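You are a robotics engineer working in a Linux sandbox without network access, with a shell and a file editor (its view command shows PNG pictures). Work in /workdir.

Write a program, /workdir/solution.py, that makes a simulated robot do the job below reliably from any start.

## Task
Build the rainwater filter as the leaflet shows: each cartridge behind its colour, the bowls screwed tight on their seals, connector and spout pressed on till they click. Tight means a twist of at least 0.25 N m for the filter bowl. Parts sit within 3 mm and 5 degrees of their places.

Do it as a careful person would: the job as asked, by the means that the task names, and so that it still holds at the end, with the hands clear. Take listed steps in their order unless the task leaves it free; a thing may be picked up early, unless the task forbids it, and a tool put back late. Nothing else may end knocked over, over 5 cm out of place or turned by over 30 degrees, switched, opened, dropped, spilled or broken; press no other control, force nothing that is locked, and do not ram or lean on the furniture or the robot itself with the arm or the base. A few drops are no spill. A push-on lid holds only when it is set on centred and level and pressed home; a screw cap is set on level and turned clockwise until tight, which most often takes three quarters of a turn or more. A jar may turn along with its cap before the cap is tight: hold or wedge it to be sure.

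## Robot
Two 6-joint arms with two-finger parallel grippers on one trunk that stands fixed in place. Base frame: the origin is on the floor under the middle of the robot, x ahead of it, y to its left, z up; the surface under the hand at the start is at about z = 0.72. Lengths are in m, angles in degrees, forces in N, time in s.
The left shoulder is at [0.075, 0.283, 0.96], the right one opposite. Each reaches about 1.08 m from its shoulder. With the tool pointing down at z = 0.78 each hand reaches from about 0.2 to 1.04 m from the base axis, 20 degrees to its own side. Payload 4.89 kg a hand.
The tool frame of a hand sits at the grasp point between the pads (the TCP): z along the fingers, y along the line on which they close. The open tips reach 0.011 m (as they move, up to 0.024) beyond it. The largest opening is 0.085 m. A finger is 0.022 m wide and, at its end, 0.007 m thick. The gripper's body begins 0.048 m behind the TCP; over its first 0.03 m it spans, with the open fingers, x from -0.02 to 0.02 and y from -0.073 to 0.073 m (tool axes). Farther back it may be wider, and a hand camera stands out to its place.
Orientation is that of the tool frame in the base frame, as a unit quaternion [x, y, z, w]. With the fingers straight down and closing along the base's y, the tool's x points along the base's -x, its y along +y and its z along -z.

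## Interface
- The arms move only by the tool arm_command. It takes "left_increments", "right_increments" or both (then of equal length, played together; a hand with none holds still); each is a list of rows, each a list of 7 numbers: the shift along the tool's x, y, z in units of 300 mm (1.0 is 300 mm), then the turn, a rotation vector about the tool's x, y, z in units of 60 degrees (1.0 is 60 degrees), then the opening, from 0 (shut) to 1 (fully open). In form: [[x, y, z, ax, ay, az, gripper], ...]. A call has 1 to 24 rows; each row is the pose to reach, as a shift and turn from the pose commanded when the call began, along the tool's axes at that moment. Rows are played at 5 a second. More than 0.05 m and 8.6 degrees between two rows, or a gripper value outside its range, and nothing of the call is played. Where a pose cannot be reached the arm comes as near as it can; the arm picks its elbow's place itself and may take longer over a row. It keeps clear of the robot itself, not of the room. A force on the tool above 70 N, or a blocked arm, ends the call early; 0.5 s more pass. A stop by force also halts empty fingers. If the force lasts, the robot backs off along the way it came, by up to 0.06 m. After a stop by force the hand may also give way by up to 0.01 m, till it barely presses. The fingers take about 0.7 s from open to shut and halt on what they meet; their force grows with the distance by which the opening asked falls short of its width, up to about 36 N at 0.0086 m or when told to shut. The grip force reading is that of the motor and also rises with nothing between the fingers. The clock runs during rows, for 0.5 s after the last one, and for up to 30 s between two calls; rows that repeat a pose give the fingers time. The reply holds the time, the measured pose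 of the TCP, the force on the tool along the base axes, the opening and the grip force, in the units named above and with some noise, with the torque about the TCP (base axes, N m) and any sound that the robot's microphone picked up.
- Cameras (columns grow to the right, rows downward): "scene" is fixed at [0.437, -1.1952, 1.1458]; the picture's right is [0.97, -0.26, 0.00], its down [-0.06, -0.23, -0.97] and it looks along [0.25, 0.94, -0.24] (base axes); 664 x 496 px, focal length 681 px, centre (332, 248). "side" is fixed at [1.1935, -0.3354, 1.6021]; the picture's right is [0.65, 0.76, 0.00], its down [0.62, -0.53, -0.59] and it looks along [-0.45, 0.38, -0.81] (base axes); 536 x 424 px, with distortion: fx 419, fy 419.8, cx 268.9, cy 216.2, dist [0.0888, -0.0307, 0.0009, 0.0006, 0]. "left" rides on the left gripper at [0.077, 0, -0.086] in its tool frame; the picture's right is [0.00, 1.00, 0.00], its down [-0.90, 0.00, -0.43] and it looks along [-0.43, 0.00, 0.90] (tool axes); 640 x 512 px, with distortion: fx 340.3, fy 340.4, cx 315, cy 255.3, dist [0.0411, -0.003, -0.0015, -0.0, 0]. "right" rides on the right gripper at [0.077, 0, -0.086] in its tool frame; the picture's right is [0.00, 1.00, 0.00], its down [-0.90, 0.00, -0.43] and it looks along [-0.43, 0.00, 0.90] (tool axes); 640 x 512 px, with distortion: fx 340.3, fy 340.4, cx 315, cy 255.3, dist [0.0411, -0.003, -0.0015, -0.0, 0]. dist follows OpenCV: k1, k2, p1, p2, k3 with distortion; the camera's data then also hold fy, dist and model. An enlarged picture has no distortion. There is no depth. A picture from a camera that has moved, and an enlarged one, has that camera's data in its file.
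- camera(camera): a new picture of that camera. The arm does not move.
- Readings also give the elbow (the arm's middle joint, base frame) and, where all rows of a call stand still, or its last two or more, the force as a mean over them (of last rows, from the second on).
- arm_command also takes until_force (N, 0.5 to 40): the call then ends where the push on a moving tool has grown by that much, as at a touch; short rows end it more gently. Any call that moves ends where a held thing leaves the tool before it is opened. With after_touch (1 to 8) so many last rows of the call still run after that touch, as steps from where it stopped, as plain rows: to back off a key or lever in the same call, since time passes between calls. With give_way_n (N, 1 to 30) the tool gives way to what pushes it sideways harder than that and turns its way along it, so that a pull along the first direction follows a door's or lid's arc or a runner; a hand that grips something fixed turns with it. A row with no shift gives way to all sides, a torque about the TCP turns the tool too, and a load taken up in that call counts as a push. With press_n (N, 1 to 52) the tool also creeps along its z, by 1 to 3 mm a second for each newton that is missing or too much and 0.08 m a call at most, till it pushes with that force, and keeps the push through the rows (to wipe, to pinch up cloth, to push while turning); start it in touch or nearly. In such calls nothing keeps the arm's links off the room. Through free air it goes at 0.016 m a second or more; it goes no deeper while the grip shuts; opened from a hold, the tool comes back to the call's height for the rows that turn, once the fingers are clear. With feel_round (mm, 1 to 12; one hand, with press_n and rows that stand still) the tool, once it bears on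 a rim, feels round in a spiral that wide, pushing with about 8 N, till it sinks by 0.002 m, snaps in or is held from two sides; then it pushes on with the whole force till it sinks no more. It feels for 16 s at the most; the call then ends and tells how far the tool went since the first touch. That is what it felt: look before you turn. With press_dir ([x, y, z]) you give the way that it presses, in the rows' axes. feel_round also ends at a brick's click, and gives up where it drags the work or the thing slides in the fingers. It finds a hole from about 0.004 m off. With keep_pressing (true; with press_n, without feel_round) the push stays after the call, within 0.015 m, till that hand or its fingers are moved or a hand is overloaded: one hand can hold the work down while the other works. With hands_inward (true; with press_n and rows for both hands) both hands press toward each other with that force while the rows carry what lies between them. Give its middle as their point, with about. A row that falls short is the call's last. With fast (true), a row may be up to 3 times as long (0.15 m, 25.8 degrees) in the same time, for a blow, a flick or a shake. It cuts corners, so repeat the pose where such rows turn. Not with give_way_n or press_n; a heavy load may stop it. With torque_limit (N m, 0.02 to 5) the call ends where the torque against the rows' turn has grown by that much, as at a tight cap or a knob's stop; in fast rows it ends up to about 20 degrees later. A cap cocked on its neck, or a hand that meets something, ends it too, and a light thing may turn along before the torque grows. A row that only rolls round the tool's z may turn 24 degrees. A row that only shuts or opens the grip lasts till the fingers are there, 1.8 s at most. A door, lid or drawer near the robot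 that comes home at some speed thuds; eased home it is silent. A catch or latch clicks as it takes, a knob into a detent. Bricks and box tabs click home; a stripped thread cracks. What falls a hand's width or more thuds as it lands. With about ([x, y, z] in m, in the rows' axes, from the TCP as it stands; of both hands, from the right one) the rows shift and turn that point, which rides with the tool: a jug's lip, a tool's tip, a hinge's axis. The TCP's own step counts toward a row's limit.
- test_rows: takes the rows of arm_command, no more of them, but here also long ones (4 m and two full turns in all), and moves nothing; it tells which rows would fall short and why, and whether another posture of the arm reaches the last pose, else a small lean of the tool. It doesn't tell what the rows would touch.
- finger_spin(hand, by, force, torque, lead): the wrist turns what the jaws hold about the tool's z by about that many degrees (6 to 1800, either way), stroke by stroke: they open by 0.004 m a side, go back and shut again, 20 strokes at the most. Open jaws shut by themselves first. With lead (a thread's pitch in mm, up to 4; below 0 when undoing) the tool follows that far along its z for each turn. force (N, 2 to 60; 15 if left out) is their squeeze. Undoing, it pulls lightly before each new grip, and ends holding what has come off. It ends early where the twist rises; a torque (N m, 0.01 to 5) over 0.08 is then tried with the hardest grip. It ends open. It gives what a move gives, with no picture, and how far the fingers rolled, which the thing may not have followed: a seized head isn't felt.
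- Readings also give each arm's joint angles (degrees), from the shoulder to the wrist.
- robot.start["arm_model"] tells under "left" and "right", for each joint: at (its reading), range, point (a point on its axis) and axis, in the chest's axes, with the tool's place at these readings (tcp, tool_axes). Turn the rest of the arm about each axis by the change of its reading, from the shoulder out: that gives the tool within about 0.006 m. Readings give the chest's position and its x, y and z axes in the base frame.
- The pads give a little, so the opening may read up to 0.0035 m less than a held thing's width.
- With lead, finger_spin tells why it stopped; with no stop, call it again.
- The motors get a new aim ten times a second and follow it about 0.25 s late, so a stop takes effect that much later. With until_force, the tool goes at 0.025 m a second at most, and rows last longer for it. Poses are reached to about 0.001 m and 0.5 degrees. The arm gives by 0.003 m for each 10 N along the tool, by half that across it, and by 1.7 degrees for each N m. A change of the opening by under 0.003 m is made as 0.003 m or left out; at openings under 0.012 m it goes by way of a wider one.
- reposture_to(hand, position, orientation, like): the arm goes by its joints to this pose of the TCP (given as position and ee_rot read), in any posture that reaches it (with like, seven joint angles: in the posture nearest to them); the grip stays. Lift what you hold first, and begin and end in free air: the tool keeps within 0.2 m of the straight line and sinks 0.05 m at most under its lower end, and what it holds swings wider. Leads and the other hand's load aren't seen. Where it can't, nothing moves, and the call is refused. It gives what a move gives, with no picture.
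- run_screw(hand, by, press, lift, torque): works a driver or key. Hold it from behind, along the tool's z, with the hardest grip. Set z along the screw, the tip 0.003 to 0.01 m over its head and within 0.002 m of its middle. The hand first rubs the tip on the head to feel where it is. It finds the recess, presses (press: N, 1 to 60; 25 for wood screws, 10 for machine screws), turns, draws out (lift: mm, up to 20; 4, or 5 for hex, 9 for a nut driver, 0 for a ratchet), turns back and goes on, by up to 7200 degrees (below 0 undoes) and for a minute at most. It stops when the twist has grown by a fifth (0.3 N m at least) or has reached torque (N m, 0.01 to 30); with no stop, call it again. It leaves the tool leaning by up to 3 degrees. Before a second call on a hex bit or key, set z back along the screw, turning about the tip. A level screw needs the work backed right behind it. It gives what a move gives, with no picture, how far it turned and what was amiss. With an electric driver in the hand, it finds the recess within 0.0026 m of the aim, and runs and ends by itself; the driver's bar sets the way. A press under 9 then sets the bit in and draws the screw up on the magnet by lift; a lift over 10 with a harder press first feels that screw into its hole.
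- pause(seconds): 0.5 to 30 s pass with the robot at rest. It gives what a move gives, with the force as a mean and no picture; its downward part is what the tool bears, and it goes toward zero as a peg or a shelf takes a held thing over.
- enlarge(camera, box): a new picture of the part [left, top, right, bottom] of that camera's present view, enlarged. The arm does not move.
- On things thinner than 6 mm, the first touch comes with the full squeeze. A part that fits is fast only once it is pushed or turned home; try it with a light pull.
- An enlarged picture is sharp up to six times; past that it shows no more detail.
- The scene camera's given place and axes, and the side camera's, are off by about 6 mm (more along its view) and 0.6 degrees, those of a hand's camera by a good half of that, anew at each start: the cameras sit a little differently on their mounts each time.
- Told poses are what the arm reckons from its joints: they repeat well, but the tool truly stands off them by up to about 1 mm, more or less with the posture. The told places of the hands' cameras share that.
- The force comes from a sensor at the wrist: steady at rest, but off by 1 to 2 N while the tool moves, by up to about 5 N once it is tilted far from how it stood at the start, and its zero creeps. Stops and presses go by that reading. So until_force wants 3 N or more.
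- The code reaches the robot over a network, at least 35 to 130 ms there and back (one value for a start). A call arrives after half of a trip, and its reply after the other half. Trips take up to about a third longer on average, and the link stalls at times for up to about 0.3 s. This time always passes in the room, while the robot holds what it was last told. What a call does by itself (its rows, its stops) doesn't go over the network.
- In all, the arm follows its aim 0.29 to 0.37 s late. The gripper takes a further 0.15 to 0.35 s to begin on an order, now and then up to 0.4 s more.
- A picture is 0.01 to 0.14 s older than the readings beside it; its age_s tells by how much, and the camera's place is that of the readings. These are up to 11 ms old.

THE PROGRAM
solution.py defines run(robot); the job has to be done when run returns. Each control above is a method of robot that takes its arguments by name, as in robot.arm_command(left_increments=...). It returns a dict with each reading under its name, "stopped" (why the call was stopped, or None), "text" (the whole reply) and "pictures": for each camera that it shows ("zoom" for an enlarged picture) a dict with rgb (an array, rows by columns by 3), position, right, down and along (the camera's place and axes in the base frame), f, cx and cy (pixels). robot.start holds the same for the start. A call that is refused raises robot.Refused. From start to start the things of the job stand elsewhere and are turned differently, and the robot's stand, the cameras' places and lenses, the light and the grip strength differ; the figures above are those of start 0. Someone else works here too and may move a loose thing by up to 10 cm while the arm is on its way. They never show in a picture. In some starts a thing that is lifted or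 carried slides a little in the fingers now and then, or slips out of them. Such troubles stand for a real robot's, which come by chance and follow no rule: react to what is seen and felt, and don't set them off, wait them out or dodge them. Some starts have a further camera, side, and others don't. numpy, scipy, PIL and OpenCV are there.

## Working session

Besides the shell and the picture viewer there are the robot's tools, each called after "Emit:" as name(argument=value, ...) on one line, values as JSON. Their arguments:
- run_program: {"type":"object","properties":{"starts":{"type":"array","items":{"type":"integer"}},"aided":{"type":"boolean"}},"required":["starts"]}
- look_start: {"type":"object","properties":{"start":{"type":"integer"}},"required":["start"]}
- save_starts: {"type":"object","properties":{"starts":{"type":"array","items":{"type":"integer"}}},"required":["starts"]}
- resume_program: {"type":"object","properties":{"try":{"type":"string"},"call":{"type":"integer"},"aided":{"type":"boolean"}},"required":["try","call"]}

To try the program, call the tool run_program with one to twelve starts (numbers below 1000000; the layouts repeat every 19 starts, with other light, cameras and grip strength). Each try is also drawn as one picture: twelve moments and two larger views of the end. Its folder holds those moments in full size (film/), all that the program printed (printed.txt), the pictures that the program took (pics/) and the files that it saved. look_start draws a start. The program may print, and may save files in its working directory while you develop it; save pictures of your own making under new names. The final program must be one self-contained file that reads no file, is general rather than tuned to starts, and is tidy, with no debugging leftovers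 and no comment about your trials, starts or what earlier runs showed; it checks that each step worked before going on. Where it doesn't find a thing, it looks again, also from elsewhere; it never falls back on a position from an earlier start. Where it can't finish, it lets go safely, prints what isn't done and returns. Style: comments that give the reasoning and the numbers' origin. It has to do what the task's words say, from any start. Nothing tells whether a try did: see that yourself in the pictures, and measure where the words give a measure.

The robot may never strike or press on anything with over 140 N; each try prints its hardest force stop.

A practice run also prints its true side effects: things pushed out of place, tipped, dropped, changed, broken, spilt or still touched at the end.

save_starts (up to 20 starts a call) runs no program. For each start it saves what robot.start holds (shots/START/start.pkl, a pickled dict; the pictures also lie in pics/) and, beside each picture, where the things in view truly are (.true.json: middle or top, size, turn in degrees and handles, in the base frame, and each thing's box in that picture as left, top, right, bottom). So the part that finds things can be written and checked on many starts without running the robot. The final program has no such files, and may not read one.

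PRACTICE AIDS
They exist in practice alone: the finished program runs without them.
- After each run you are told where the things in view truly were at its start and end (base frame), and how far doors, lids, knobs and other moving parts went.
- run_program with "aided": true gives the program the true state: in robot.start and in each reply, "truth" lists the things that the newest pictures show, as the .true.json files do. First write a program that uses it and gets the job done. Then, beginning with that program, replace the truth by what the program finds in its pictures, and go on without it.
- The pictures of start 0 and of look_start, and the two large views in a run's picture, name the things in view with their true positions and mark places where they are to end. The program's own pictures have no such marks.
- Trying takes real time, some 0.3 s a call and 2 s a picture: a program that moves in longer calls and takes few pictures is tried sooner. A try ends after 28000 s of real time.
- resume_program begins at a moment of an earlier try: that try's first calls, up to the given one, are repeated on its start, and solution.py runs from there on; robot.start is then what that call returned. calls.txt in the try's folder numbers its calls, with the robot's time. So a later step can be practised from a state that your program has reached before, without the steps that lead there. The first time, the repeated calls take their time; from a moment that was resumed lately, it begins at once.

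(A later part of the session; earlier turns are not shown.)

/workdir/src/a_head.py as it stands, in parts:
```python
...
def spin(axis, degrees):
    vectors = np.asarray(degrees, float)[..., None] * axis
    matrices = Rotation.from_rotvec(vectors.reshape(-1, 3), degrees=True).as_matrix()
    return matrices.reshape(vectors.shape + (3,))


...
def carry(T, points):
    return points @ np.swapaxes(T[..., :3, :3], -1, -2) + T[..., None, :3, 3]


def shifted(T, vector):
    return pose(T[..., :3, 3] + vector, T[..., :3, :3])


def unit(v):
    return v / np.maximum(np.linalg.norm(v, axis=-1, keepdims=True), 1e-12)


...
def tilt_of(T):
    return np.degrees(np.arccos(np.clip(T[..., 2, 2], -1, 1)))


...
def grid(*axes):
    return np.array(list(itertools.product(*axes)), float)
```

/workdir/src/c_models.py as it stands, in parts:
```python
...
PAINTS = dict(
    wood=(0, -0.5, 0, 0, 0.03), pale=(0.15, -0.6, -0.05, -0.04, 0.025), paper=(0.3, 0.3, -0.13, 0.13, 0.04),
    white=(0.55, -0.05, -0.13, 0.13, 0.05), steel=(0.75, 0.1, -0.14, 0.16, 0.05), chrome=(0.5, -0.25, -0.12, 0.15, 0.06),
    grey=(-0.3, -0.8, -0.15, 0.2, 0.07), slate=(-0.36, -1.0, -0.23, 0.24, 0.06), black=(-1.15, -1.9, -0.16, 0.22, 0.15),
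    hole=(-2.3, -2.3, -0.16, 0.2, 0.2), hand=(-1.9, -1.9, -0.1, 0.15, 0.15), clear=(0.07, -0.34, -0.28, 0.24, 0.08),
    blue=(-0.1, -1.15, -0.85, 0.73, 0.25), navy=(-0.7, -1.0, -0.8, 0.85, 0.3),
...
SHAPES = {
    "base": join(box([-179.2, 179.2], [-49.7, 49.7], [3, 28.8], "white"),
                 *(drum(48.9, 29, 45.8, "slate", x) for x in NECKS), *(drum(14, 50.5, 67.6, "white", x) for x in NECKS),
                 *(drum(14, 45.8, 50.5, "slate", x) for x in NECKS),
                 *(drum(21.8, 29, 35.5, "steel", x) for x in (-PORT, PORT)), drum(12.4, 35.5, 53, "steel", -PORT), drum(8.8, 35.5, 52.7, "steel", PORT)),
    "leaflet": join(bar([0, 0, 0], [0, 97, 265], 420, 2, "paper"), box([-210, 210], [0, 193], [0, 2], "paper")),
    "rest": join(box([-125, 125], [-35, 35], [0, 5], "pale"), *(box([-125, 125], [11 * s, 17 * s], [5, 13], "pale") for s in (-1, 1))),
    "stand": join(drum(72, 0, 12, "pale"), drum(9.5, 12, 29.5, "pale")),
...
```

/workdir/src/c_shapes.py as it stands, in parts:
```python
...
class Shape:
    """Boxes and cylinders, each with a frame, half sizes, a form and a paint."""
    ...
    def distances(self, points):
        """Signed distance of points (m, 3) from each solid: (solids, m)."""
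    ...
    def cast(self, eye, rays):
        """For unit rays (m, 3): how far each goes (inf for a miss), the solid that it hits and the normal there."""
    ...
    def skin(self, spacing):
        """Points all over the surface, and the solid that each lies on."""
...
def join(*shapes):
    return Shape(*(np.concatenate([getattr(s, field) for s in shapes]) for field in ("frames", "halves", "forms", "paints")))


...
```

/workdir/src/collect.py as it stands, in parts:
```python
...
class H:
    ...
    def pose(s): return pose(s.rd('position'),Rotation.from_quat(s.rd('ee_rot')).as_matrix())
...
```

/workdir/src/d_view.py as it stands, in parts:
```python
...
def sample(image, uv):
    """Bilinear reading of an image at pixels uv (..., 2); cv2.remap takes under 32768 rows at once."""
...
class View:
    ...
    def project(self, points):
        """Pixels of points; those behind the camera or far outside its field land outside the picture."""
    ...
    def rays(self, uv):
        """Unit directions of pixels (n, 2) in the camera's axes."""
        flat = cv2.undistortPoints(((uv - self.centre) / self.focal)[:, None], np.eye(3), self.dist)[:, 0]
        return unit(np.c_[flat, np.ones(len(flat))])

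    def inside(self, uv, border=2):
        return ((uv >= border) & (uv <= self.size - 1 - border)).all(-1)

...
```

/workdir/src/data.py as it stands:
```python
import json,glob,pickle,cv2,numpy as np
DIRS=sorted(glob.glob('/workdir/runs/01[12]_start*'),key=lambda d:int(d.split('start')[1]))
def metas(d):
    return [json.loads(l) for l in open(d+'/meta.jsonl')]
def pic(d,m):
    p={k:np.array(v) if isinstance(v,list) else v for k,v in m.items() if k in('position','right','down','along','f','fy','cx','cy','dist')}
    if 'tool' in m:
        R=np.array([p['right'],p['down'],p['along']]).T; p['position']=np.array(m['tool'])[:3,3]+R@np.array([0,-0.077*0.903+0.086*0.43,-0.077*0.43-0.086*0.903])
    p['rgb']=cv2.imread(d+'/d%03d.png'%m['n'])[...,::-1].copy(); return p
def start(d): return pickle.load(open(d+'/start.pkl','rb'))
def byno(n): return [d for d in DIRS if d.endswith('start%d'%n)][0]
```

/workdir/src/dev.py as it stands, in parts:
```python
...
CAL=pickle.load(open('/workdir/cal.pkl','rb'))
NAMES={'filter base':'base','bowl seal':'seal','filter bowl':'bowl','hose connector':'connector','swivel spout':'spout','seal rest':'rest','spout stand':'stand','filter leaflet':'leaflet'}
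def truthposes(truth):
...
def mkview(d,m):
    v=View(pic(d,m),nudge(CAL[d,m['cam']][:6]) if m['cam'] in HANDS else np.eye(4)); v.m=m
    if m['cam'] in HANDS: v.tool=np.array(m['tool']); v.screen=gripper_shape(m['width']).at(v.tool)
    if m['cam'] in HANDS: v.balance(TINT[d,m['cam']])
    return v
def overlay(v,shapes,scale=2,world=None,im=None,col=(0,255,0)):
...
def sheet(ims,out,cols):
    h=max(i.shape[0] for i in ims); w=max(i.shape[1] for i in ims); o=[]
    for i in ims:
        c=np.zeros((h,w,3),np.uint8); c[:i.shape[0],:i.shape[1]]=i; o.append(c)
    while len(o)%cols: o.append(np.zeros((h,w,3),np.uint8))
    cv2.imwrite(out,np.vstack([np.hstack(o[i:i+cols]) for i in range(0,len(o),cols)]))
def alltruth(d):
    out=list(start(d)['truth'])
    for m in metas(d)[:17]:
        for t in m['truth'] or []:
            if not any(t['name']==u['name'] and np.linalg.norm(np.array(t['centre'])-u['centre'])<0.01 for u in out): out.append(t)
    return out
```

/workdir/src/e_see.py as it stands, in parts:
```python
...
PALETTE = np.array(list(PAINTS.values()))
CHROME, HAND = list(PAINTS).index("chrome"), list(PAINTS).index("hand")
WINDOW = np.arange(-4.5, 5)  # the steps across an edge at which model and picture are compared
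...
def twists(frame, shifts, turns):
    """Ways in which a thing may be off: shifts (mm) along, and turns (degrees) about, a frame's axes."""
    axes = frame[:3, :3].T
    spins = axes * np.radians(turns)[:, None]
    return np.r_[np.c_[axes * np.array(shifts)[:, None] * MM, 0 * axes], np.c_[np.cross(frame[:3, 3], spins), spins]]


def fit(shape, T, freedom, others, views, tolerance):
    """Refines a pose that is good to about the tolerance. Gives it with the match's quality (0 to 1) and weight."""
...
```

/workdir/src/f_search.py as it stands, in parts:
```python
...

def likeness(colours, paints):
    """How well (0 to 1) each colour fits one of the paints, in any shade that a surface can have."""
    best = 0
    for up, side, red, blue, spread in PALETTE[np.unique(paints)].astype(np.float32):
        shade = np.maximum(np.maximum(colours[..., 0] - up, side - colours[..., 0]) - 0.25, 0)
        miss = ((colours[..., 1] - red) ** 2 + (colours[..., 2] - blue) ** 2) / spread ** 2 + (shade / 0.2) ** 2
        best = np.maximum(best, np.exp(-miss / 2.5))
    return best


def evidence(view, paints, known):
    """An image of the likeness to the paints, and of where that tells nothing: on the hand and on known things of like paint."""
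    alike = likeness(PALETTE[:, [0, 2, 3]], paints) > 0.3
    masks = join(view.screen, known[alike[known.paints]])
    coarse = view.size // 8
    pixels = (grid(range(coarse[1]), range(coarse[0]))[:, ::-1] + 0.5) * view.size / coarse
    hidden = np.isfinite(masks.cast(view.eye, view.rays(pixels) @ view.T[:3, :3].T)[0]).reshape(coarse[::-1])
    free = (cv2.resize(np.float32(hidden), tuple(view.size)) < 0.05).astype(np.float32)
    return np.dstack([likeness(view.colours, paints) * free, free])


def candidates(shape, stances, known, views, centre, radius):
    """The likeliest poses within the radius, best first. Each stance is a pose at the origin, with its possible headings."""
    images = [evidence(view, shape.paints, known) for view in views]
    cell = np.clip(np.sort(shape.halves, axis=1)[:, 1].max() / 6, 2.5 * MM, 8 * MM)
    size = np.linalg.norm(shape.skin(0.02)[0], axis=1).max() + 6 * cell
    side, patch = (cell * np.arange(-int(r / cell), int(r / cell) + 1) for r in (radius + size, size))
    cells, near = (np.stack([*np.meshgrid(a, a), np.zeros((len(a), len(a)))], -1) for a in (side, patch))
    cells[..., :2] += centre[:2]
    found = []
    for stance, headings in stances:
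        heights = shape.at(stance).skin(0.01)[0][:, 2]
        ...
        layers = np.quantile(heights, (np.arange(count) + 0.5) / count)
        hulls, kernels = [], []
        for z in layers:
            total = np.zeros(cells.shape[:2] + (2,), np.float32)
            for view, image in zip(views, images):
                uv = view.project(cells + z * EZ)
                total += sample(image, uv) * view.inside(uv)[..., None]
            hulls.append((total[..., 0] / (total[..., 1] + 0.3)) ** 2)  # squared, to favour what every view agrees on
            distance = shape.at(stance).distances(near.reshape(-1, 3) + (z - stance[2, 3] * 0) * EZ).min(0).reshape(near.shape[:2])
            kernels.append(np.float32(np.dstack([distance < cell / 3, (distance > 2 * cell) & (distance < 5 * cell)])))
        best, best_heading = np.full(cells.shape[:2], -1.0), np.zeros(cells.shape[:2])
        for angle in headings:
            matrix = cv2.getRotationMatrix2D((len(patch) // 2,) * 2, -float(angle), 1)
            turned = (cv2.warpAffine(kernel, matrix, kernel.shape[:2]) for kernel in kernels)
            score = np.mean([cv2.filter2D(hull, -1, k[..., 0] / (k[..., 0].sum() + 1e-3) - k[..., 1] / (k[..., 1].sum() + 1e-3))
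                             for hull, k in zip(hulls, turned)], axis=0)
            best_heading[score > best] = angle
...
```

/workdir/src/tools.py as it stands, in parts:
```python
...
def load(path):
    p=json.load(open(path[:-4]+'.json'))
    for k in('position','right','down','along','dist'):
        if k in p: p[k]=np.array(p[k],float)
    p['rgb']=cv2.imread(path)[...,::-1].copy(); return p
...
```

```bash
cd /workdir; python3 - <<'E'
s=open('src/c_models.py').read()
s=s.replace('pale=(0.15, -0.6, -0.05, -0.04, 0.025)','pale=(0.29, -0.5, -0.06, 0.01, 0.025)')
open('src/c_models.py','w').write(s)
s=open('src/f_search.py').read()
a=s.index('def likeness'); b=s.index('def evidence')
s=s[:a]+'''def likeness(colours, paints):
    """How well (0 to 1) each colour fits one of the paints rather than the wood, in any shade and at any camera's saturation."""
    fits = []
    for up, side, red, blue, spread in PALETTE[[0, *np.unique(paints)]].astype(np.float32):
        shade = np.maximum(np.maximum(colours[..., 0] - up, side - colours[..., 0]) - 0.2, 0)
        scale = np.clip((colours[..., 1] * red + colours[..., 2] * blue) / (red ** 2 + blue ** 2 + 1e-6), 0.65, 1.25)
        miss = ((colours[..., 1] - scale * red) ** 2 + (colours[..., 2] - scale * blue) ** 2) / spread ** 2 + (shade / 0.2) ** 2
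        fits.append(np.exp(-miss / 2))
    best = np.max(fits[1:], axis=0)
    return 1.2 * best / (best + fits[0] + 0.2)


'''+s[b:]
s=s.replace("(z - stance[2, 3] * 0) * EZ","z * EZ")
s=s.replace("images = [evidence(view, shape.paints, known) for view in views]","images = [evidence(view, shape.paints[shape.paints != HOLE], known) for view in views]")
open('src/f_search.py','w').write(s)
s=open('src/e_see.py').read()
s=s.replace('CHROME, HAND = list(PAINTS).index("chrome"), list(PAINTS).index("hand")','CHROME, HAND, HOLE = (list(PAINTS).index(paint) for paint in ("chrome", "hand", "hole"))')
open('src/e_see.py','w').write(s)
E
cat > t13.py <<'E'
exec(open('/workdir/src/dev.py').read())
np.set_printoptions(suppress=True,linewidth=150)
TAGS=sys.argv[1].split(',')
Z=0.72
def stances(k):
    up=pose([0,0,Z])
    if k=='seal': return [(up,[0]),(shifted(up,[0,0,0.013]),[0])]
    if k in('base','rest'): return [(up,np.arange(0,180,4))]
    if k=='leaflet': return [(up,np.arange(0,360,5))]
    if k=='spout': return [(pose([0,0,Z+h],spin(EX,s*90)),np.arange(0,360,8)) for s in(-1,1) for h in(0.008,0.018)]
    return [(up,[0])]
def pick(views,shape,n=4):
    P=shape.skin(0.03)[0]; c=P.mean(0)
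    r=[v.inside(v.project(P),8).mean()**2*np.isinf(v.screen.cast(v.eye,unit(P-v.eye))[0]).mean()/np.linalg.norm(c-v.eye) for v in views]
    return [views[i] for i in np.argsort(r)[::-1][:n]]
def agree(shape,others,views):
    P=shape.skin(0.008)[0]; P=P[::len(P)//300+1]; L=[]
    for v in views:
        uv=v.project(P); Q=P[v.inside(uv)]; uv=uv[v.inside(uv)]
        if not len(Q): continue
        sc=join(shape,others,v.screen); dep,so,_=sc.cast(v.eye,unit(Q-v.eye)); ok=(so<len(shape))&(np.abs(dep-np.linalg.norm(Q-v.eye,axis=1))<0.002)
        c=sample(v.colours,uv)
        for p in np.unique(shape.paints): L+=list(likeness(c[ok&(sc.paints[so]==p)],[p]))
    return np.mean(L) if L else 0
for d in DIRS[int(sys.argv[2])::int(sys.argv[3])]:
    M=metas(d); views=[mkview(d,m) for m in M if m['tag'] in TAGS and m['cam'] in HANDS]
    st=start(d); TP=truthposes(alltruth(d)); centre=(np.array(st['left_position'])+st['right_position'])/2; centre+=0.12*unit(centre*[1,1,0])
    known=box([0,1],[0,1],[0,1],'wood'); line=d[-3:]; got={}; t=time.time()
    for k in('base','leaflet','seal','rest','bowl','blue cartridge','black cartridge','white cartridge','connector','stand','spout'):
        tp=[x for x in TP if x[0]==k]; n=3 if k in('seal','bowl') else 1; S=SHAPES[k]
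        if k=='spout':
            C=candidates(S,stances(k),known,views,got['stand'][:3,3],0.25) if tp[0][1] is None else []
        else: C=candidates(S,stances(k),known,views,centre,0.7)
        R=[]
        for s,T in C:
            if len(R)>=n+3: break
            if k not in('rest','spout') and (known.distances(carry(T,S.skin(0.02)[0])).min(0)<-0.004).mean()>0.05: continue
            V=pick(views,S.at(T))
            F=twists(pose(T[:3,3]),[10,10,5 if k in('seal','spout') else 0.01],[8*(k=='spout')]*2+[5*(k in('base','rest','spout','leaflet'))])
            T,q,w=fit(S,T,F,known,V,0.012); a=agree(S.at(T),known,V)
            e=min([np.linalg.norm((T[:2,3]-x[1][:2,3]) if x[1] is not None else carry(T,np.array([[0.0245,0,0.066]]))[0,:2]*(k=='spout')+T[:2,3]*(k!='spout')-x[2]['centre'][:2]) for x in tp] or [0])
            R.append((q*a**0.5,s,q,a,w,e,T))
        if not R: continue
        R.sort(key=lambda r:-r[0])
        f=lambda r:'s%d q%d a%d e%d'%(100*r[1],100*r[2],100*r[3],r[5]*1e3)
        line+=' |%s %s / %s%s'%(k[:5],f(R[n-1]),f(R[n]) if len(R)>n else '','!!' if max(r[5] for r in R[:n])>0.006 else '')
        for r in R[:n]: known=join(known,S.at(r[6])); got[k]=r[6]
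    print(line,round(time.time()-t),flush=True)
E
time (python3 t13.py cal,survey 0 2 > o1.txt & python3 t13.py cal,survey 1 2 > o2.txt; wait); cat o1.txt o2.txt | python3 -c "
import sys,collections
D=collections.defaultdict(list)
for l in sys.stdin:
    p=l.strip().split('|')
    for x in p[1:]: D[x[:5]].append(p[0]+x[5:])
for k in D: print(k,'; '.join(D[k]))
"
```

```text
base  114 s79 q67 a93 e1 / s41 q24 a76 e131 ; 116 s86 q68 a97 e1 / s40 q12 a77 e244 ; 118 s81 q63 a94 e0 / s33 q10 a78 e303 ; 121 s81 q70 a96 e0 / s35 q16 a80 e267 ; 126 s86 q68 a92 e1 / s47 q4 a88 e746 ; 128 s87 q69 a94 e1 / s38 q11 a79 e321 ; 130 s87 q68 a91 e0 / s38 q14 a79 e309 ; 132 s89 q67 a96 e1 / s44 q22 a74 e134 ; 115 s86 q68 a89 e1 / s39 q13 a75 e296 ; 117 s83 q70 a96 e1 / s33 q15 a74 e272 ; 120 s88 q68 a93 e2 / s37 q11 a80 e346 ; 122 s83 q71 a96 e0 / s47 q23 a73 e141 ; 127 s78 q72 a95 e0 / s49 q8 a86 e203 ; 129 s85 q67 a95 e1 / s50 q22 a74 e132 ; 131 s82 q64 a97 e0 / s45 q7 a88 e685 
leafl 114  s33 q66 a87 e0 / s30 q41 a93 e0 ; 116  s31 q55 a86 e0 / s29 q34 a90 e0 ; 118  s29 q60 a89 e0 / s27 q37 a89 e0 ; 121  s33 q73 a89 e0 / s31 q55 a93 e0 ; 126  s34 q67 a92 e0 / s30 q42 a93 e0 ; 128  s33 q65 a90 e0 / s31 q40 a94 e0 ; 130  s34 q68 a87 e0 / s31 q45 a91 e0 ; 132  s32 q63 a90 e0 / s29 q44 a94 e0 ; 115  s34 q62 a85 e0 / s32 q42 a90 e0 ; 117  s31 q64 a90 e0 / s28 q45 a92 e0 ; 120  s32 q64 a88 e0 / s29 q47 a92 e0 ; 122  s32 q64 a89 e0 / s29 q45 a93 e0 ; 127  s33 q54 a88 e0 / s30 q34 a91 e0 ; 129  s31 q63 a89 e0 / s29 q43 a90 e0 ; 131  s32 q64 a89 e0 / s29 q40 a91 e0 
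seal  114 s76 q79 a95 e0 / s62 q78 a98 e0 ; 116 s49 q77 a96 e1 / s50 q77 a94 e2 ; 118 s72 q73 a95 e0 / s72 q72 a94 e1 ; 121 s77 q78 a96 e0 / s60 q77 a98 e2 ; 126 s59 q75 a95 e3 / s59 q74 a95 e2 ; 128 s59 q75 a97 e1 / s77 q72 a97 e0 ; 130 s72 q80 a92 e0 / s57 q78 a92 e1 ; 132 s54 q72 a97 e1 / s76 q72 a96 e0 ; 115 s73 q78 a96 e0 / s59 q76 a96 e3 ; 117 s51 q76 a97 e1 / s56 q73 a96 e1 ; 120 s72 q67 a96 e1 / s71 q64 a95 e2 ; 122 s52 q71 a97 e2 / s73 q69 a95 e1 ; 127 s75 q78 a98 e0 / s53 q78 a96 e2 ; 129 s70 q74 a95 e0 / s71 q70 a95 e0 ; 131 s75 q77 a95 e0 / s60 q76 a97 e1 
rest  114 s12 q20 a31 e295 / s11 q13 a44 e199!! ; 116 s11 q16 a43 e67 / s9 q13 a48 e168!! ; 118 s13 q11 a52 e421 / s13 q13 a32 e339!! ; 121 s16 q15 a35 e124 / s16 q16 a31 e161!! ; 126 s14 q14 a43 e145 / s14 q14 a27 e143!! ; 128 s12 q13 a25 e307 / s12 q10 a38 e397!! ; 130 s14 q13 a31 e160 / s14 q13 a13 e320!! ; 132 s12 q13 a34 e172 / s12 q11 a31 e191!! ; 115 s9 q22 a39 e483 / s9 q21 a34 e532!! ; 117 s13 q13 a45 e482 / s12 q13 a48 e172!! ; 120 s15 q11 a42 e226 / s15 q12 a31 e172!! ; 122 s14 q11 a35 e336 / s14 q9 a47 e293!! ; 127 s15 q11 a42 e130 / s13 q16 a10 e280!! ; 129 s14 q12 a49 e421 / s9 q13 a24 e199!! ; 131 s10 q16 a39 e172 / s10 q8 a56 e390!! 
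bowl  114 s63 q63 a84 e0 / s20 q8 a52 e433 ; 116 s57 q64 a82 e0 / s20 q7 a49 e360 ; 118 s65 q56 a71 e1 / s18 q11 a12 e117 ; 121 s59 q66 a84 e0 / s30 q14 a21 e240 ; 126 s73 q64 a78 e1 / s21 q7 a60 e361 ; 128 s57 q59 a79 e1 / s19 q10 a13 e178 ; 130 s54 q66 a80 e0 / s18 q8 a49 e461 ; 132 s55 q62 a82 e0 / s29 q9 a13 e197 ; 115 s59 q64 a83 e1 / s25 q13 a18 e205 ; 117 s60 q65 a81 e0 / s18 q7 a45 e113 ; 120 s68 q63 a86 e1 / s18 q8 a54 e164 ; 122 s53 q61 a83 e0 / s25 q8 a28 e131 ; 127 s59 q63 a79 e2 / s21 q13 a15 e198 ; 129 s63 q65 a83 e1 / s24 q16 a43 e506 ; 131 s65 q70 a83 e0 / s26 q13 a15 e145 
blue  114  s65 q82 a80 e1 / s6 q41 a21 e99 ; 116  s56 q83 a75 e1 / s5 q41 a15 e105 ; 118  s56 q80 a70 e0 / s5 q5 a29 e341 ; 121  s60 q83 a78 e0 / s7 q41 a22 e155 ; 126  s61 q81 a75 e1 / s8 q39 a17 e138 ; 128  s65 q78 a81 e0 / s5 q42 a20 e282 ; 130  s64 q81 a83 e1 / s8 q41 a26 e126 ; 132  s64 q82 a80 e0 / s13 q42 a27 e143 ; 115  s65 q76 a82 e0 / s5 q40 a21 e168 ; 117  s64 q75 a84 e1 / s9 q37 a42 e66 ; 120  s67 q76 a80 e0 / s7 q40 a27 e128 ; 122  s66 q79 a85 e0 / s9 q44 a29 e114 ; 127  s55 q83 a76 e0 / s6 q41 a20 e75 ; 129  s66 q77 a82 e1 / s12 q46 a31 e107 ; 131  s69 q80 a83 e0 / s11 q46 a29 e139 
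black 114  s50 q87 a69 e0 / s11 q14 a62 e480 ; 116  s40 q83 a68 e0 / s21 q8 a95 e352 ; 118  s54 q85 a68 e0 / s19 q20 a44 e659 ; 121  s56 q85 a82 e0 / s7 q13 a56 e352 ; 126  s44 q78 a65 e0 / s11 q14 a75 e377 ; 128  s56 q89 a74 e0 / s10 q13 a61 e582 ; 130  s53 q83 a81 e0 / s9 q15 a59 e553 ; 132  s60 q80 a78 e0 / s10 q16 a65 e390 ; 115  s50 q83 a69 e0 / s7 q14 a57 e434 ; 117  s46 q85 a73 e0 / s11 q18 a94 e606 ; 120  s52 q81 a77 e0 / s8 q27 a70 e686 ; 122  s58 q84 a85 e0 / s12 q21 a75 e546 ; 127  s47 q82 a68 e0 / s8 q11 a55 e407 ; 129  s58 q84 a74 e1 / s10 q15 a85 e610 ; 131  s56 q79 a78 e0 / s11 q16 a37 e726 
white 114  s58 q72 a69 e0 / s25 q17 a76 e500 ; 116  s38 q72 a70 e0 / s14 q9 a77 e362 ; 118  s36 q65 a62 e1 / s23 q16 a59 e535 ; 121  s52 q75 a76 e0 / s16 q11 a57 e477 ; 126  s59 q66 a73 e1 / s21 q18 a82 e475 ; 128  s59 q70 a74 e0 / s14 q14 a70 e618 ; 130  s62 q75 a79 e0 / s16 q23 a66 e470 ; 132  s63 q70 a86 e0 / s16 q20 a64 e808 ; 115  s58 q67 a74 e0 / s20 q0 a0 e493 ; 117  s64 q71 a80 e1 / s18 q15 a62 e674 ; 120  s35 q61 a82 e1 / s17 q20 a65 e322 ; 122  s59 q69 a79 e1 / s19 q20 a76 e376 ; 127  s61 q74 a75 e0 / s16 q10 a55 e514 ; 129  s60 q64 a81 e1 / s29 q19 a68 e423 ; 131  s66 q73 a85 e0 / s18 q12 a79 e487 
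conne 114  s51 q71 a78 e0 / s23 q15 a58 e951 ; 116  s47 q69 a75 e1 / s25 q6 a44 e790 ; 118  s45 q67 a75 e1 / s25 q3 a44 e1027 ; 121  s50 q70 a79 e0 / s24 q4 a46 e662 ; 126  s48 q70 a78 e0 / s26 q5 a51 e551 ; 128  s48 q72 a80 e0 / s29 q5 a54 e977 ; 130  s48 q72 a80 e2 / s23 q13 a38 e262 ; 132  s51 q70 a78 e1 / s23 q6 a44 e868 ; 115  s49 q72 a79 e1 / s24 q9 a68 e1011 ; 117  s46 q70 a80 e1 / s30 q4 a57 e733 ; 120  s44 q68 a79 e3 / s30 q5 a56 e759 ; 122  s44 q71 a79 e1 / s25 q5 a44 e1026 ; 127  s50 q72 a77 e0 / s39 q4 a55 e686 ; 129  s48 q72 a80 e0 / s24 q6 a39 e1012 ; 131  s44 q71 a77 e0 / s23 q9 a58 e1018 
stand 114  s11 q21 a44 e179 / s12 q20 a48 e256!! ; 116  s23 q62 a35 e0 / s12 q21 a32 e0 25; 118  s13 q80 a52 e0 / s16 q11 a56 e60 ; 121  s14 q27 a40 e0 / s11 q13 a44 e0 ; 126  s31 q80 a50 e1 / s15 q18 a38 e98 ; 128  s10 q17 a54 e287 / s11 q12 a38 e83!! ; 130  s8 q29 a33 e256 / s8 q16 a35 e468!! ; 132  s20 q64 a30 e1 / s8 q16 a38 e224 20; 115  s17 q71 a29 e0 / s8 q22 a43 e240 24; 117  s31 q69 a46 e0 / s11 q13 a39 e0 ; 120  s13 q16 a40 e0 / s13 q12 a45 e0 ; 122  s8 q21 a30 e0 / s9 q7 a48 e0 ; 127  s9 q30 a40 e262 / s11 q29 a39 e178!! ; 129  s10 q15 a47 e413 / s10 q15 a39 e247!! ; 131  s18 q50 a28 e0 / s9 q17 a49 e272 
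spout 114  s36 q38 a48 e5 / s38 q35 a47 e5 27; 118  s19 q29 a43 e6 / s18 q28 a43 e12!! 25; 121  s25 q58 a67 e1 / s28 q54 a70 e1 25; 126  s44 q58 a45 e3 / s44 q58 a44 e3 25; 128  s20 q28 a30 e690 / s15 q16 a12 e737!! 24; 130  s15 q29 a56 e3 / s18 q20 a76 e502 24; 117  s52 q72 a75 e1 / s53 q68 a73 e3 24; 120  s19 q49 a56 e6 / s22 q47 a57 e0!! 23; 122  s55 q69 a78 e0 / s50 q67 a77 e3 23; 127  s41 q67 a72 e0 / s36 q67 a70 e0 25; 129  s19 q27 a74 e582 / s20 q16 a90 e489!! 26; 131  s37 q66 a76 e1 / s41 q66 a74 e1 23
real	3m19.398s
user	6m0.895s
sys	0m2.298s
```

```bash
cd /workdir; cat > t14.py <<'E'
exec(open('/workdir/src/dev.py').read())
ims=[]
for n in (114,128,130,129,120,122):
    d=byno(n); vs=[mkview(d,m) for m in metas(d) if m['tag'] in('cal','survey')]
    c=np.array([t for t in alltruth(d) if t['name']=='swivel spout'][0]['centre'])
    a=np.arange(-0.25,0.25,0.00125); P=np.stack([*np.meshgrid(a+c[0]-0.08,a+c[1]),np.full((len(a),len(a)),0.732)],-1)
    tot=0;w=0;L=0
    for v in vs:
        uv=v.project(P); e=evidence(v,[list(PAINTS).index('pale')],box([0,1],[0,1],[0,1],'wood')); s=sample(e,uv)*v.inside(uv)[...,None]; w=w+s[...,1]; L=L+s[...,0]; tot=tot+sample(v.colours,uv)*s[...,1:]
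    tot/=w[...,None]+1e-3; L/=w+1e-3
    g=lambda x:np.dstack([np.clip(x,0,255).astype(np.uint8)]*3)
    ims.append(np.vstack([g(128+300*tot[...,0]),g(128-1000*(tot[...,1]+tot[...,2])),g(255*L)])[:,30:363])
sheet(ims,'v/s.png',6)
E
python3 t14.py
```

```text
(no output)
```

View /workdir/v/s.png

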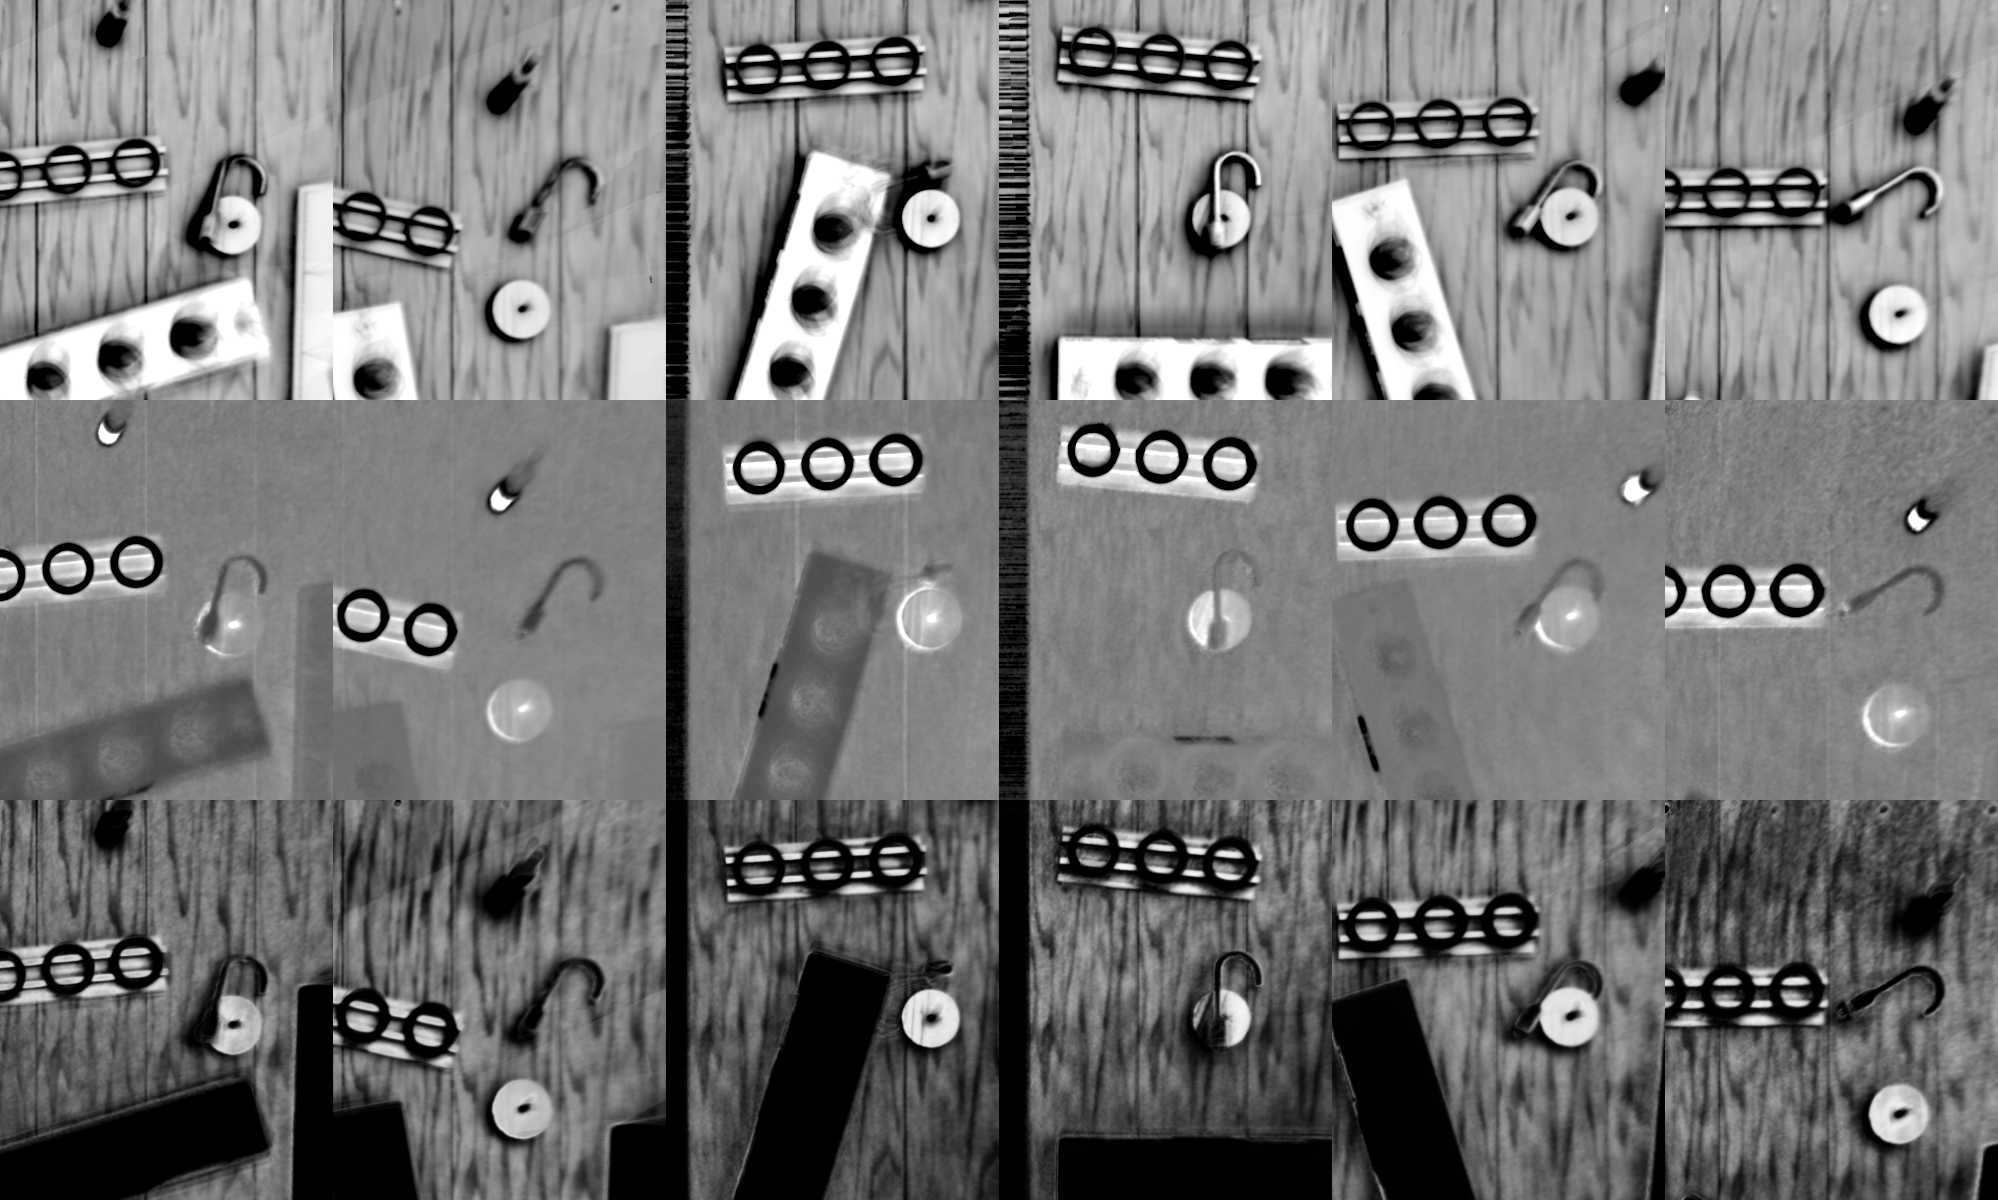

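```bash
cd /workdir; python3 - <<'E'
s=open('src/c_models.py').read()
s=s.replace('pale=(0.29, -0.5, -0.06, 0.01, 0.025),','pale=(0.29, -0.5, -0.06, 0.01, 0.025), board=(0.1, -0.6, -0.045, -0.04, 0.025),\n   ')
s=s.replace('box([-125, 125], [-35, 35], [0, 5], "pale")','box([-125, 125], [-35, 35], [0, 5], "board")')
open('src/c_models.py','w').write(s)
s=open('t13.py').read()
s=s.replace("        else: C=candidates(S,stances(k),known,views,centre,0.7)","        else: C=candidates(S,stances(k),known,views,centre,0.7)")
open('t13.py','w').write(s)
s=open('src/f_search.py').read()
s=s.replace('''    alike = likeness(PALETTE[:, [0, 2, 3]], paints) > 0.3
    masks = join(view.screen, known[alike[known.paints]])''','''    alike = likeness(PALETTE[:, [0, 2, 3]], paints) > 0.3
    masks = join(view.screen, known[alike[known.paints] | (known.forms == Shape.TUBE)])''')
open('src/f_search.py','w').write(s)
E
cat > t15.py <<'E'
exec(open('/workdir/src/dev.py').read())
np.set_printoptions(suppress=True,linewidth=150,precision=1)
Z=0.72; out={}; ims=[]
for d in DIRS:
    M=metas(d); vs=[mkview(d,m) for m in M if m['tag']=='spout']
    TP=truthposes(alltruth(d)+[t for t in vs[0].m['truth'] if t['name']=='spout stand'][:1]); sp=[x for x in TP if x[0]=='spout'][0]
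    TP=[x for i,x in enumerate(TP) if x[1] is not None and x[0]!='spout' and not(x[0]=='stand' and i<len(TP)-1 and TP[-1][0]=='stand')]
    known=join(*[SHAPES[k].at(T) for k,T,_ in TP]); S=SHAPES['spout']
    if sp[1] is not None: C=[(1,sp[1])]
    else: C=candidates(S,[(pose([0,0,Z+h],spin(EX,s*90)),np.arange(0,360,8)) for s in(-1,1) for h in(0.008,0.018)],known,vs,np.array(sp[2]['centre']),0.15)[:4]
    R=[]
    for s,T in C:
        T,q,w=fit(S,T,twists(T@pose([0.015,0,0.07]),[10,10,10],[15,15,15]),known,vs,0.012); R.append((q,s,T))
    q,s,T=max(R,key=lambda r:r[0]); out[d]=T,known
    print(d[-3:],[(round(100*r[0]),round(100*r[1])) for r in R],'tilt',tilt_of(T).round(1),sp[2]['tilt'],(T[2,3]-Z)*1e3)
    v=vs[1]; im=overlay(v,[S.at(T)],1,join(S.at(T),known)); ims.append(cv2.resize(im,(480,384),interpolation=cv2.INTER_AREA))
pickle.dump({d:(T,(k.frames,k.halves,k.forms,k.paints)) for d,(T,k) in out.items()},open('spouts.pkl','wb'))
sheet(ims,'v/s.png',4)
E
python3 t15.py
```

```text
114 [(28, 34), (24, 33), (22, 31), (31, 30)] tilt 72.5 100 -4.661807987587752
115 [(45, 100)] tilt 2.0 0 9.753764591707736
116 [(44, 100)] tilt 0.9 0 9.727216506764226
117 [(69, 44), (69, 43), (40, 36), (38, 35)] tilt 89.3 89 9.995329728153868
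118 [(29, 36), (52, 36), (28, 33), (33, 30)] tilt 92.8 94 10.946974708500923
120 [(66, 45), (61, 38), (40, 31), (40, 30)] tilt 95.1 94 13.143879109396073
121 [(67, 46), (65, 39), (52, 32), (35, 29)] tilt 94.8 94 12.888713745049852
122 [(68, 53), (62, 43), (41, 34), (41, 31)] tilt 94.1 94 12.089464750560941
126 [(61, 37), (61, 35), (36, 30), (34, 27)] tilt 93.9 96 11.552519178049558
127 [(70, 43), (70, 41), (40, 30), (40, 30)] tilt 95.6 95 13.369373277493102
128 [(65, 47), (63, 38), (39, 30), (38, 28)] tilt 95.0 94 13.011352271852793
129 [(60, 26), (58, 25), (41, 23), (60, 23)] tilt 99.7 99 26.64216082501758
130 [(39, 23), (28, 23), (32, 20), (32, 20)] tilt 84.9 73 17.532993507894833
131 [(66, 33), (27, 29), (40, 28), (24, 28)] tilt 85.8 86 10.664055519373882
132 [(64, 100)] tilt 0.5 0 10.092529561919417
```

View /workdir/v/s.png

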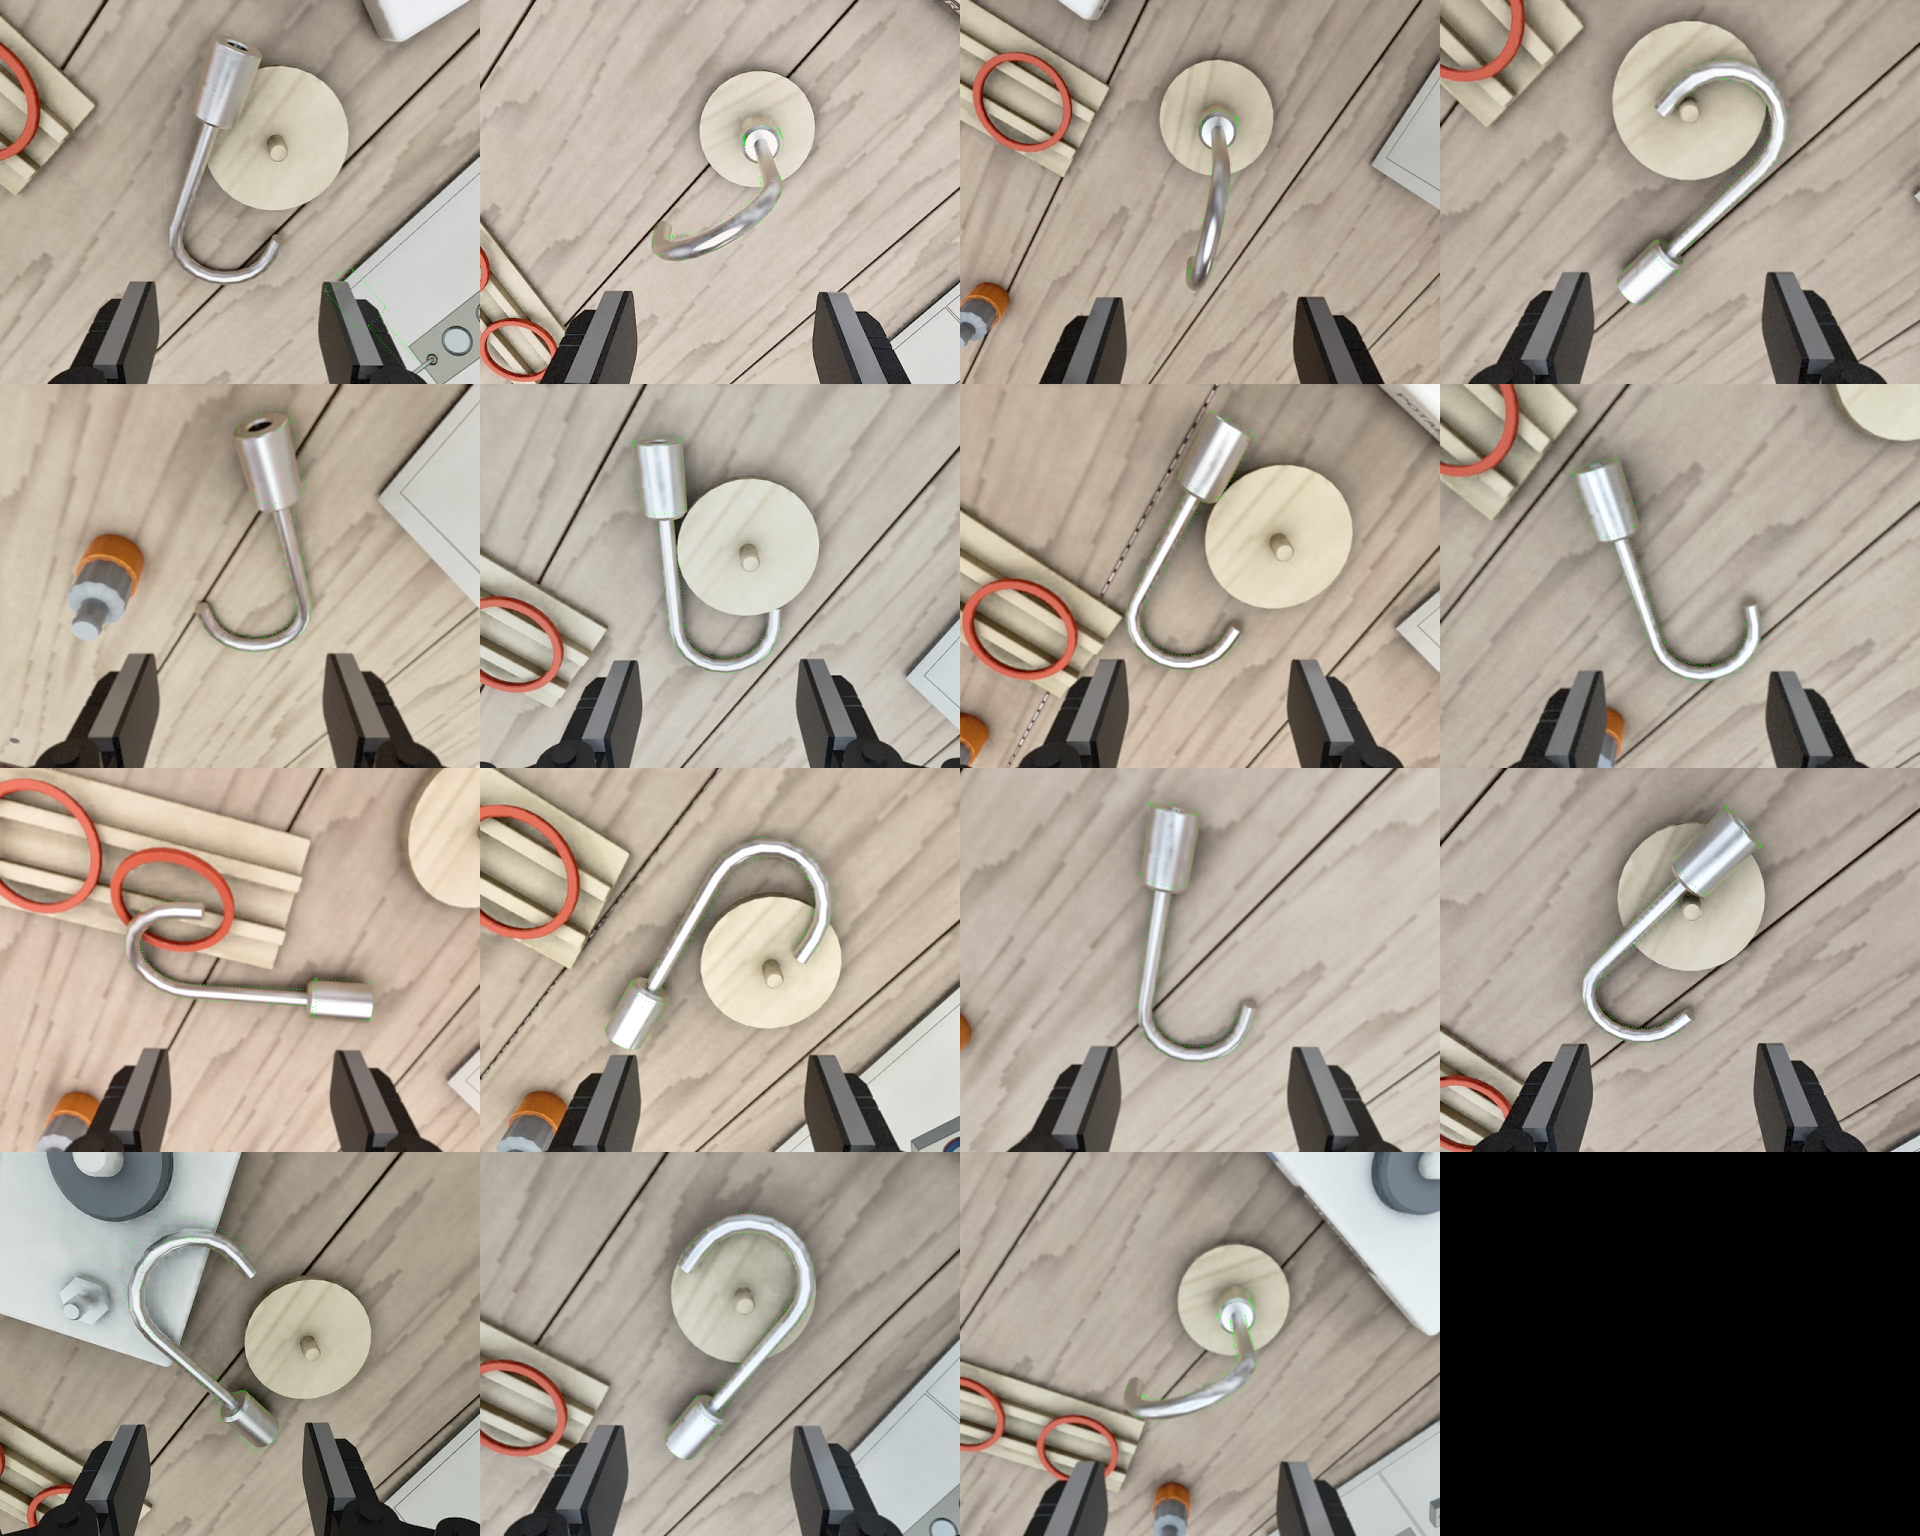

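```bash
cd /workdir; cat > t16.py <<'E'
exec(open('/workdir/src/dev.py').read())
np.set_printoptions(suppress=True,linewidth=170,precision=2)
SP=pickle.load(open('spouts.pkl','rb')); rows=[]
for d in DIRS:
    if d[-3:] in('114','130'): continue
    T,k=SP[d]; S=SHAPES['spout'].at(T)
    for m in metas(d):
        if m['tag']=='spout' and m['box']:
            v=mkview(d,m); uv=grid(range(0,v.size[0],2),range(0,v.size[1],2)); r=v.rays(uv)@v.T[:3,:3].T
            dep,so,n=S.cast(v.eye,r); ok=np.isfinite(dep)&np.isinf(v.screen.cast(v.eye,r)[0])
            r,n=r[ok],n[ok]; refl=r-2*(r*n).sum(1,keepdims=True)*n
            rows.append(np.c_[refl[:,2],-(r*n).sum(1),so[ok]==0,np.full(ok.sum(),tilt_of(T)<20),sample(v.colours,uv[ok])])
R=np.concatenate(rows)
for sock in(0,1):
  for up in(0,1):
    print('socket',sock,'upright',up)
    for c in range(4,7):
        print([round(float(np.median(R[s,c])),2) if s.sum()>30 else None for z in np.arange(-1,1,0.15) for s in [(R[:,2]==sock)&(R[:,3]==up)&(R[:,0]>z)&(R[:,0]<z+0.15)&(R[:,1]>0.3)]])
print([t for t in alltruth(byno(115)) if 'spout' in t['name']])
E
python3 t16.py
```

```text
socket 0 upright 0
[-1.12, -0.67, -0.58, -0.48, -0.41, -0.33, -0.26, -0.18, -0.1, 0.0, 0.16, 0.36, 0.56, 0.59]
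[0.07, 0.03, 0.03, 0.02, 0.02, 0.0, -0.01, -0.03, -0.06, -0.08, -0.1, -0.11, -0.12, -0.13]
[-0.09, -0.04, -0.04, -0.03, -0.01, 0.01, 0.04, 0.07, 0.1, 0.12, 0.14, 0.15, 0.15, 0.15]
socket 0 upright 1
[-0.27, -0.26, -0.26, -0.29, -0.29, -0.25, -0.22, -0.19, -0.19, -0.1, 0.03, 0.13, 0.43, 0.55]
[0.02, 0.02, 0.01, -0.0, -0.02, -0.07, -0.08, -0.09, -0.1, -0.1, -0.1, -0.1, -0.13, -0.14]
[-0.08, -0.03, -0.02, 0.01, 0.05, 0.1, 0.11, 0.13, 0.14, 0.15, 0.16, 0.16, 0.16, 0.16]
socket 1 upright 0
[-0.52, -0.45, -0.42, -0.35, -0.29, -0.2, -0.15, -0.1, -0.06, 0.03, 0.25, 0.49, 0.53, 0.54]
[0.06, 0.05, 0.04, 0.01, -0.01, -0.03, -0.05, -0.07, -0.08, -0.1, -0.12, -0.13, -0.13, -0.13]
[-0.06, -0.05, -0.04, -0.0, 0.03, 0.07, 0.09, 0.11, 0.13, 0.15, 0.16, 0.16, 0.17, 0.17]
socket 1 upright 1
[-0.09, None, None, None, None, None, None, None, None, None, None, None, 0.53, 0.37]
[-0.02, None, None, None, None, None, None, None, None, None, None, None, -0.14, -0.11]
[-0.11, None, None, None, None, None, None, None, None, None, None, None, 0.16, 0.14]
[{'name': 'swivel spout', 'centre': [0.808, -0.161, 0.798], 'size': [0.071, 0.022, 0.133], 'yaw': -110.0, 'tilt': 0, 'foot_top_z': [0.732, 0.865]}, {'name': 'spout stand', 'centre': [0.817, -0.137, 0.735], 'size': [0.072, 0.072, 0.03], 'yaw': -110.0, 'tilt': 0, 'foot_top_z': [0.72, 0.75]}]
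```

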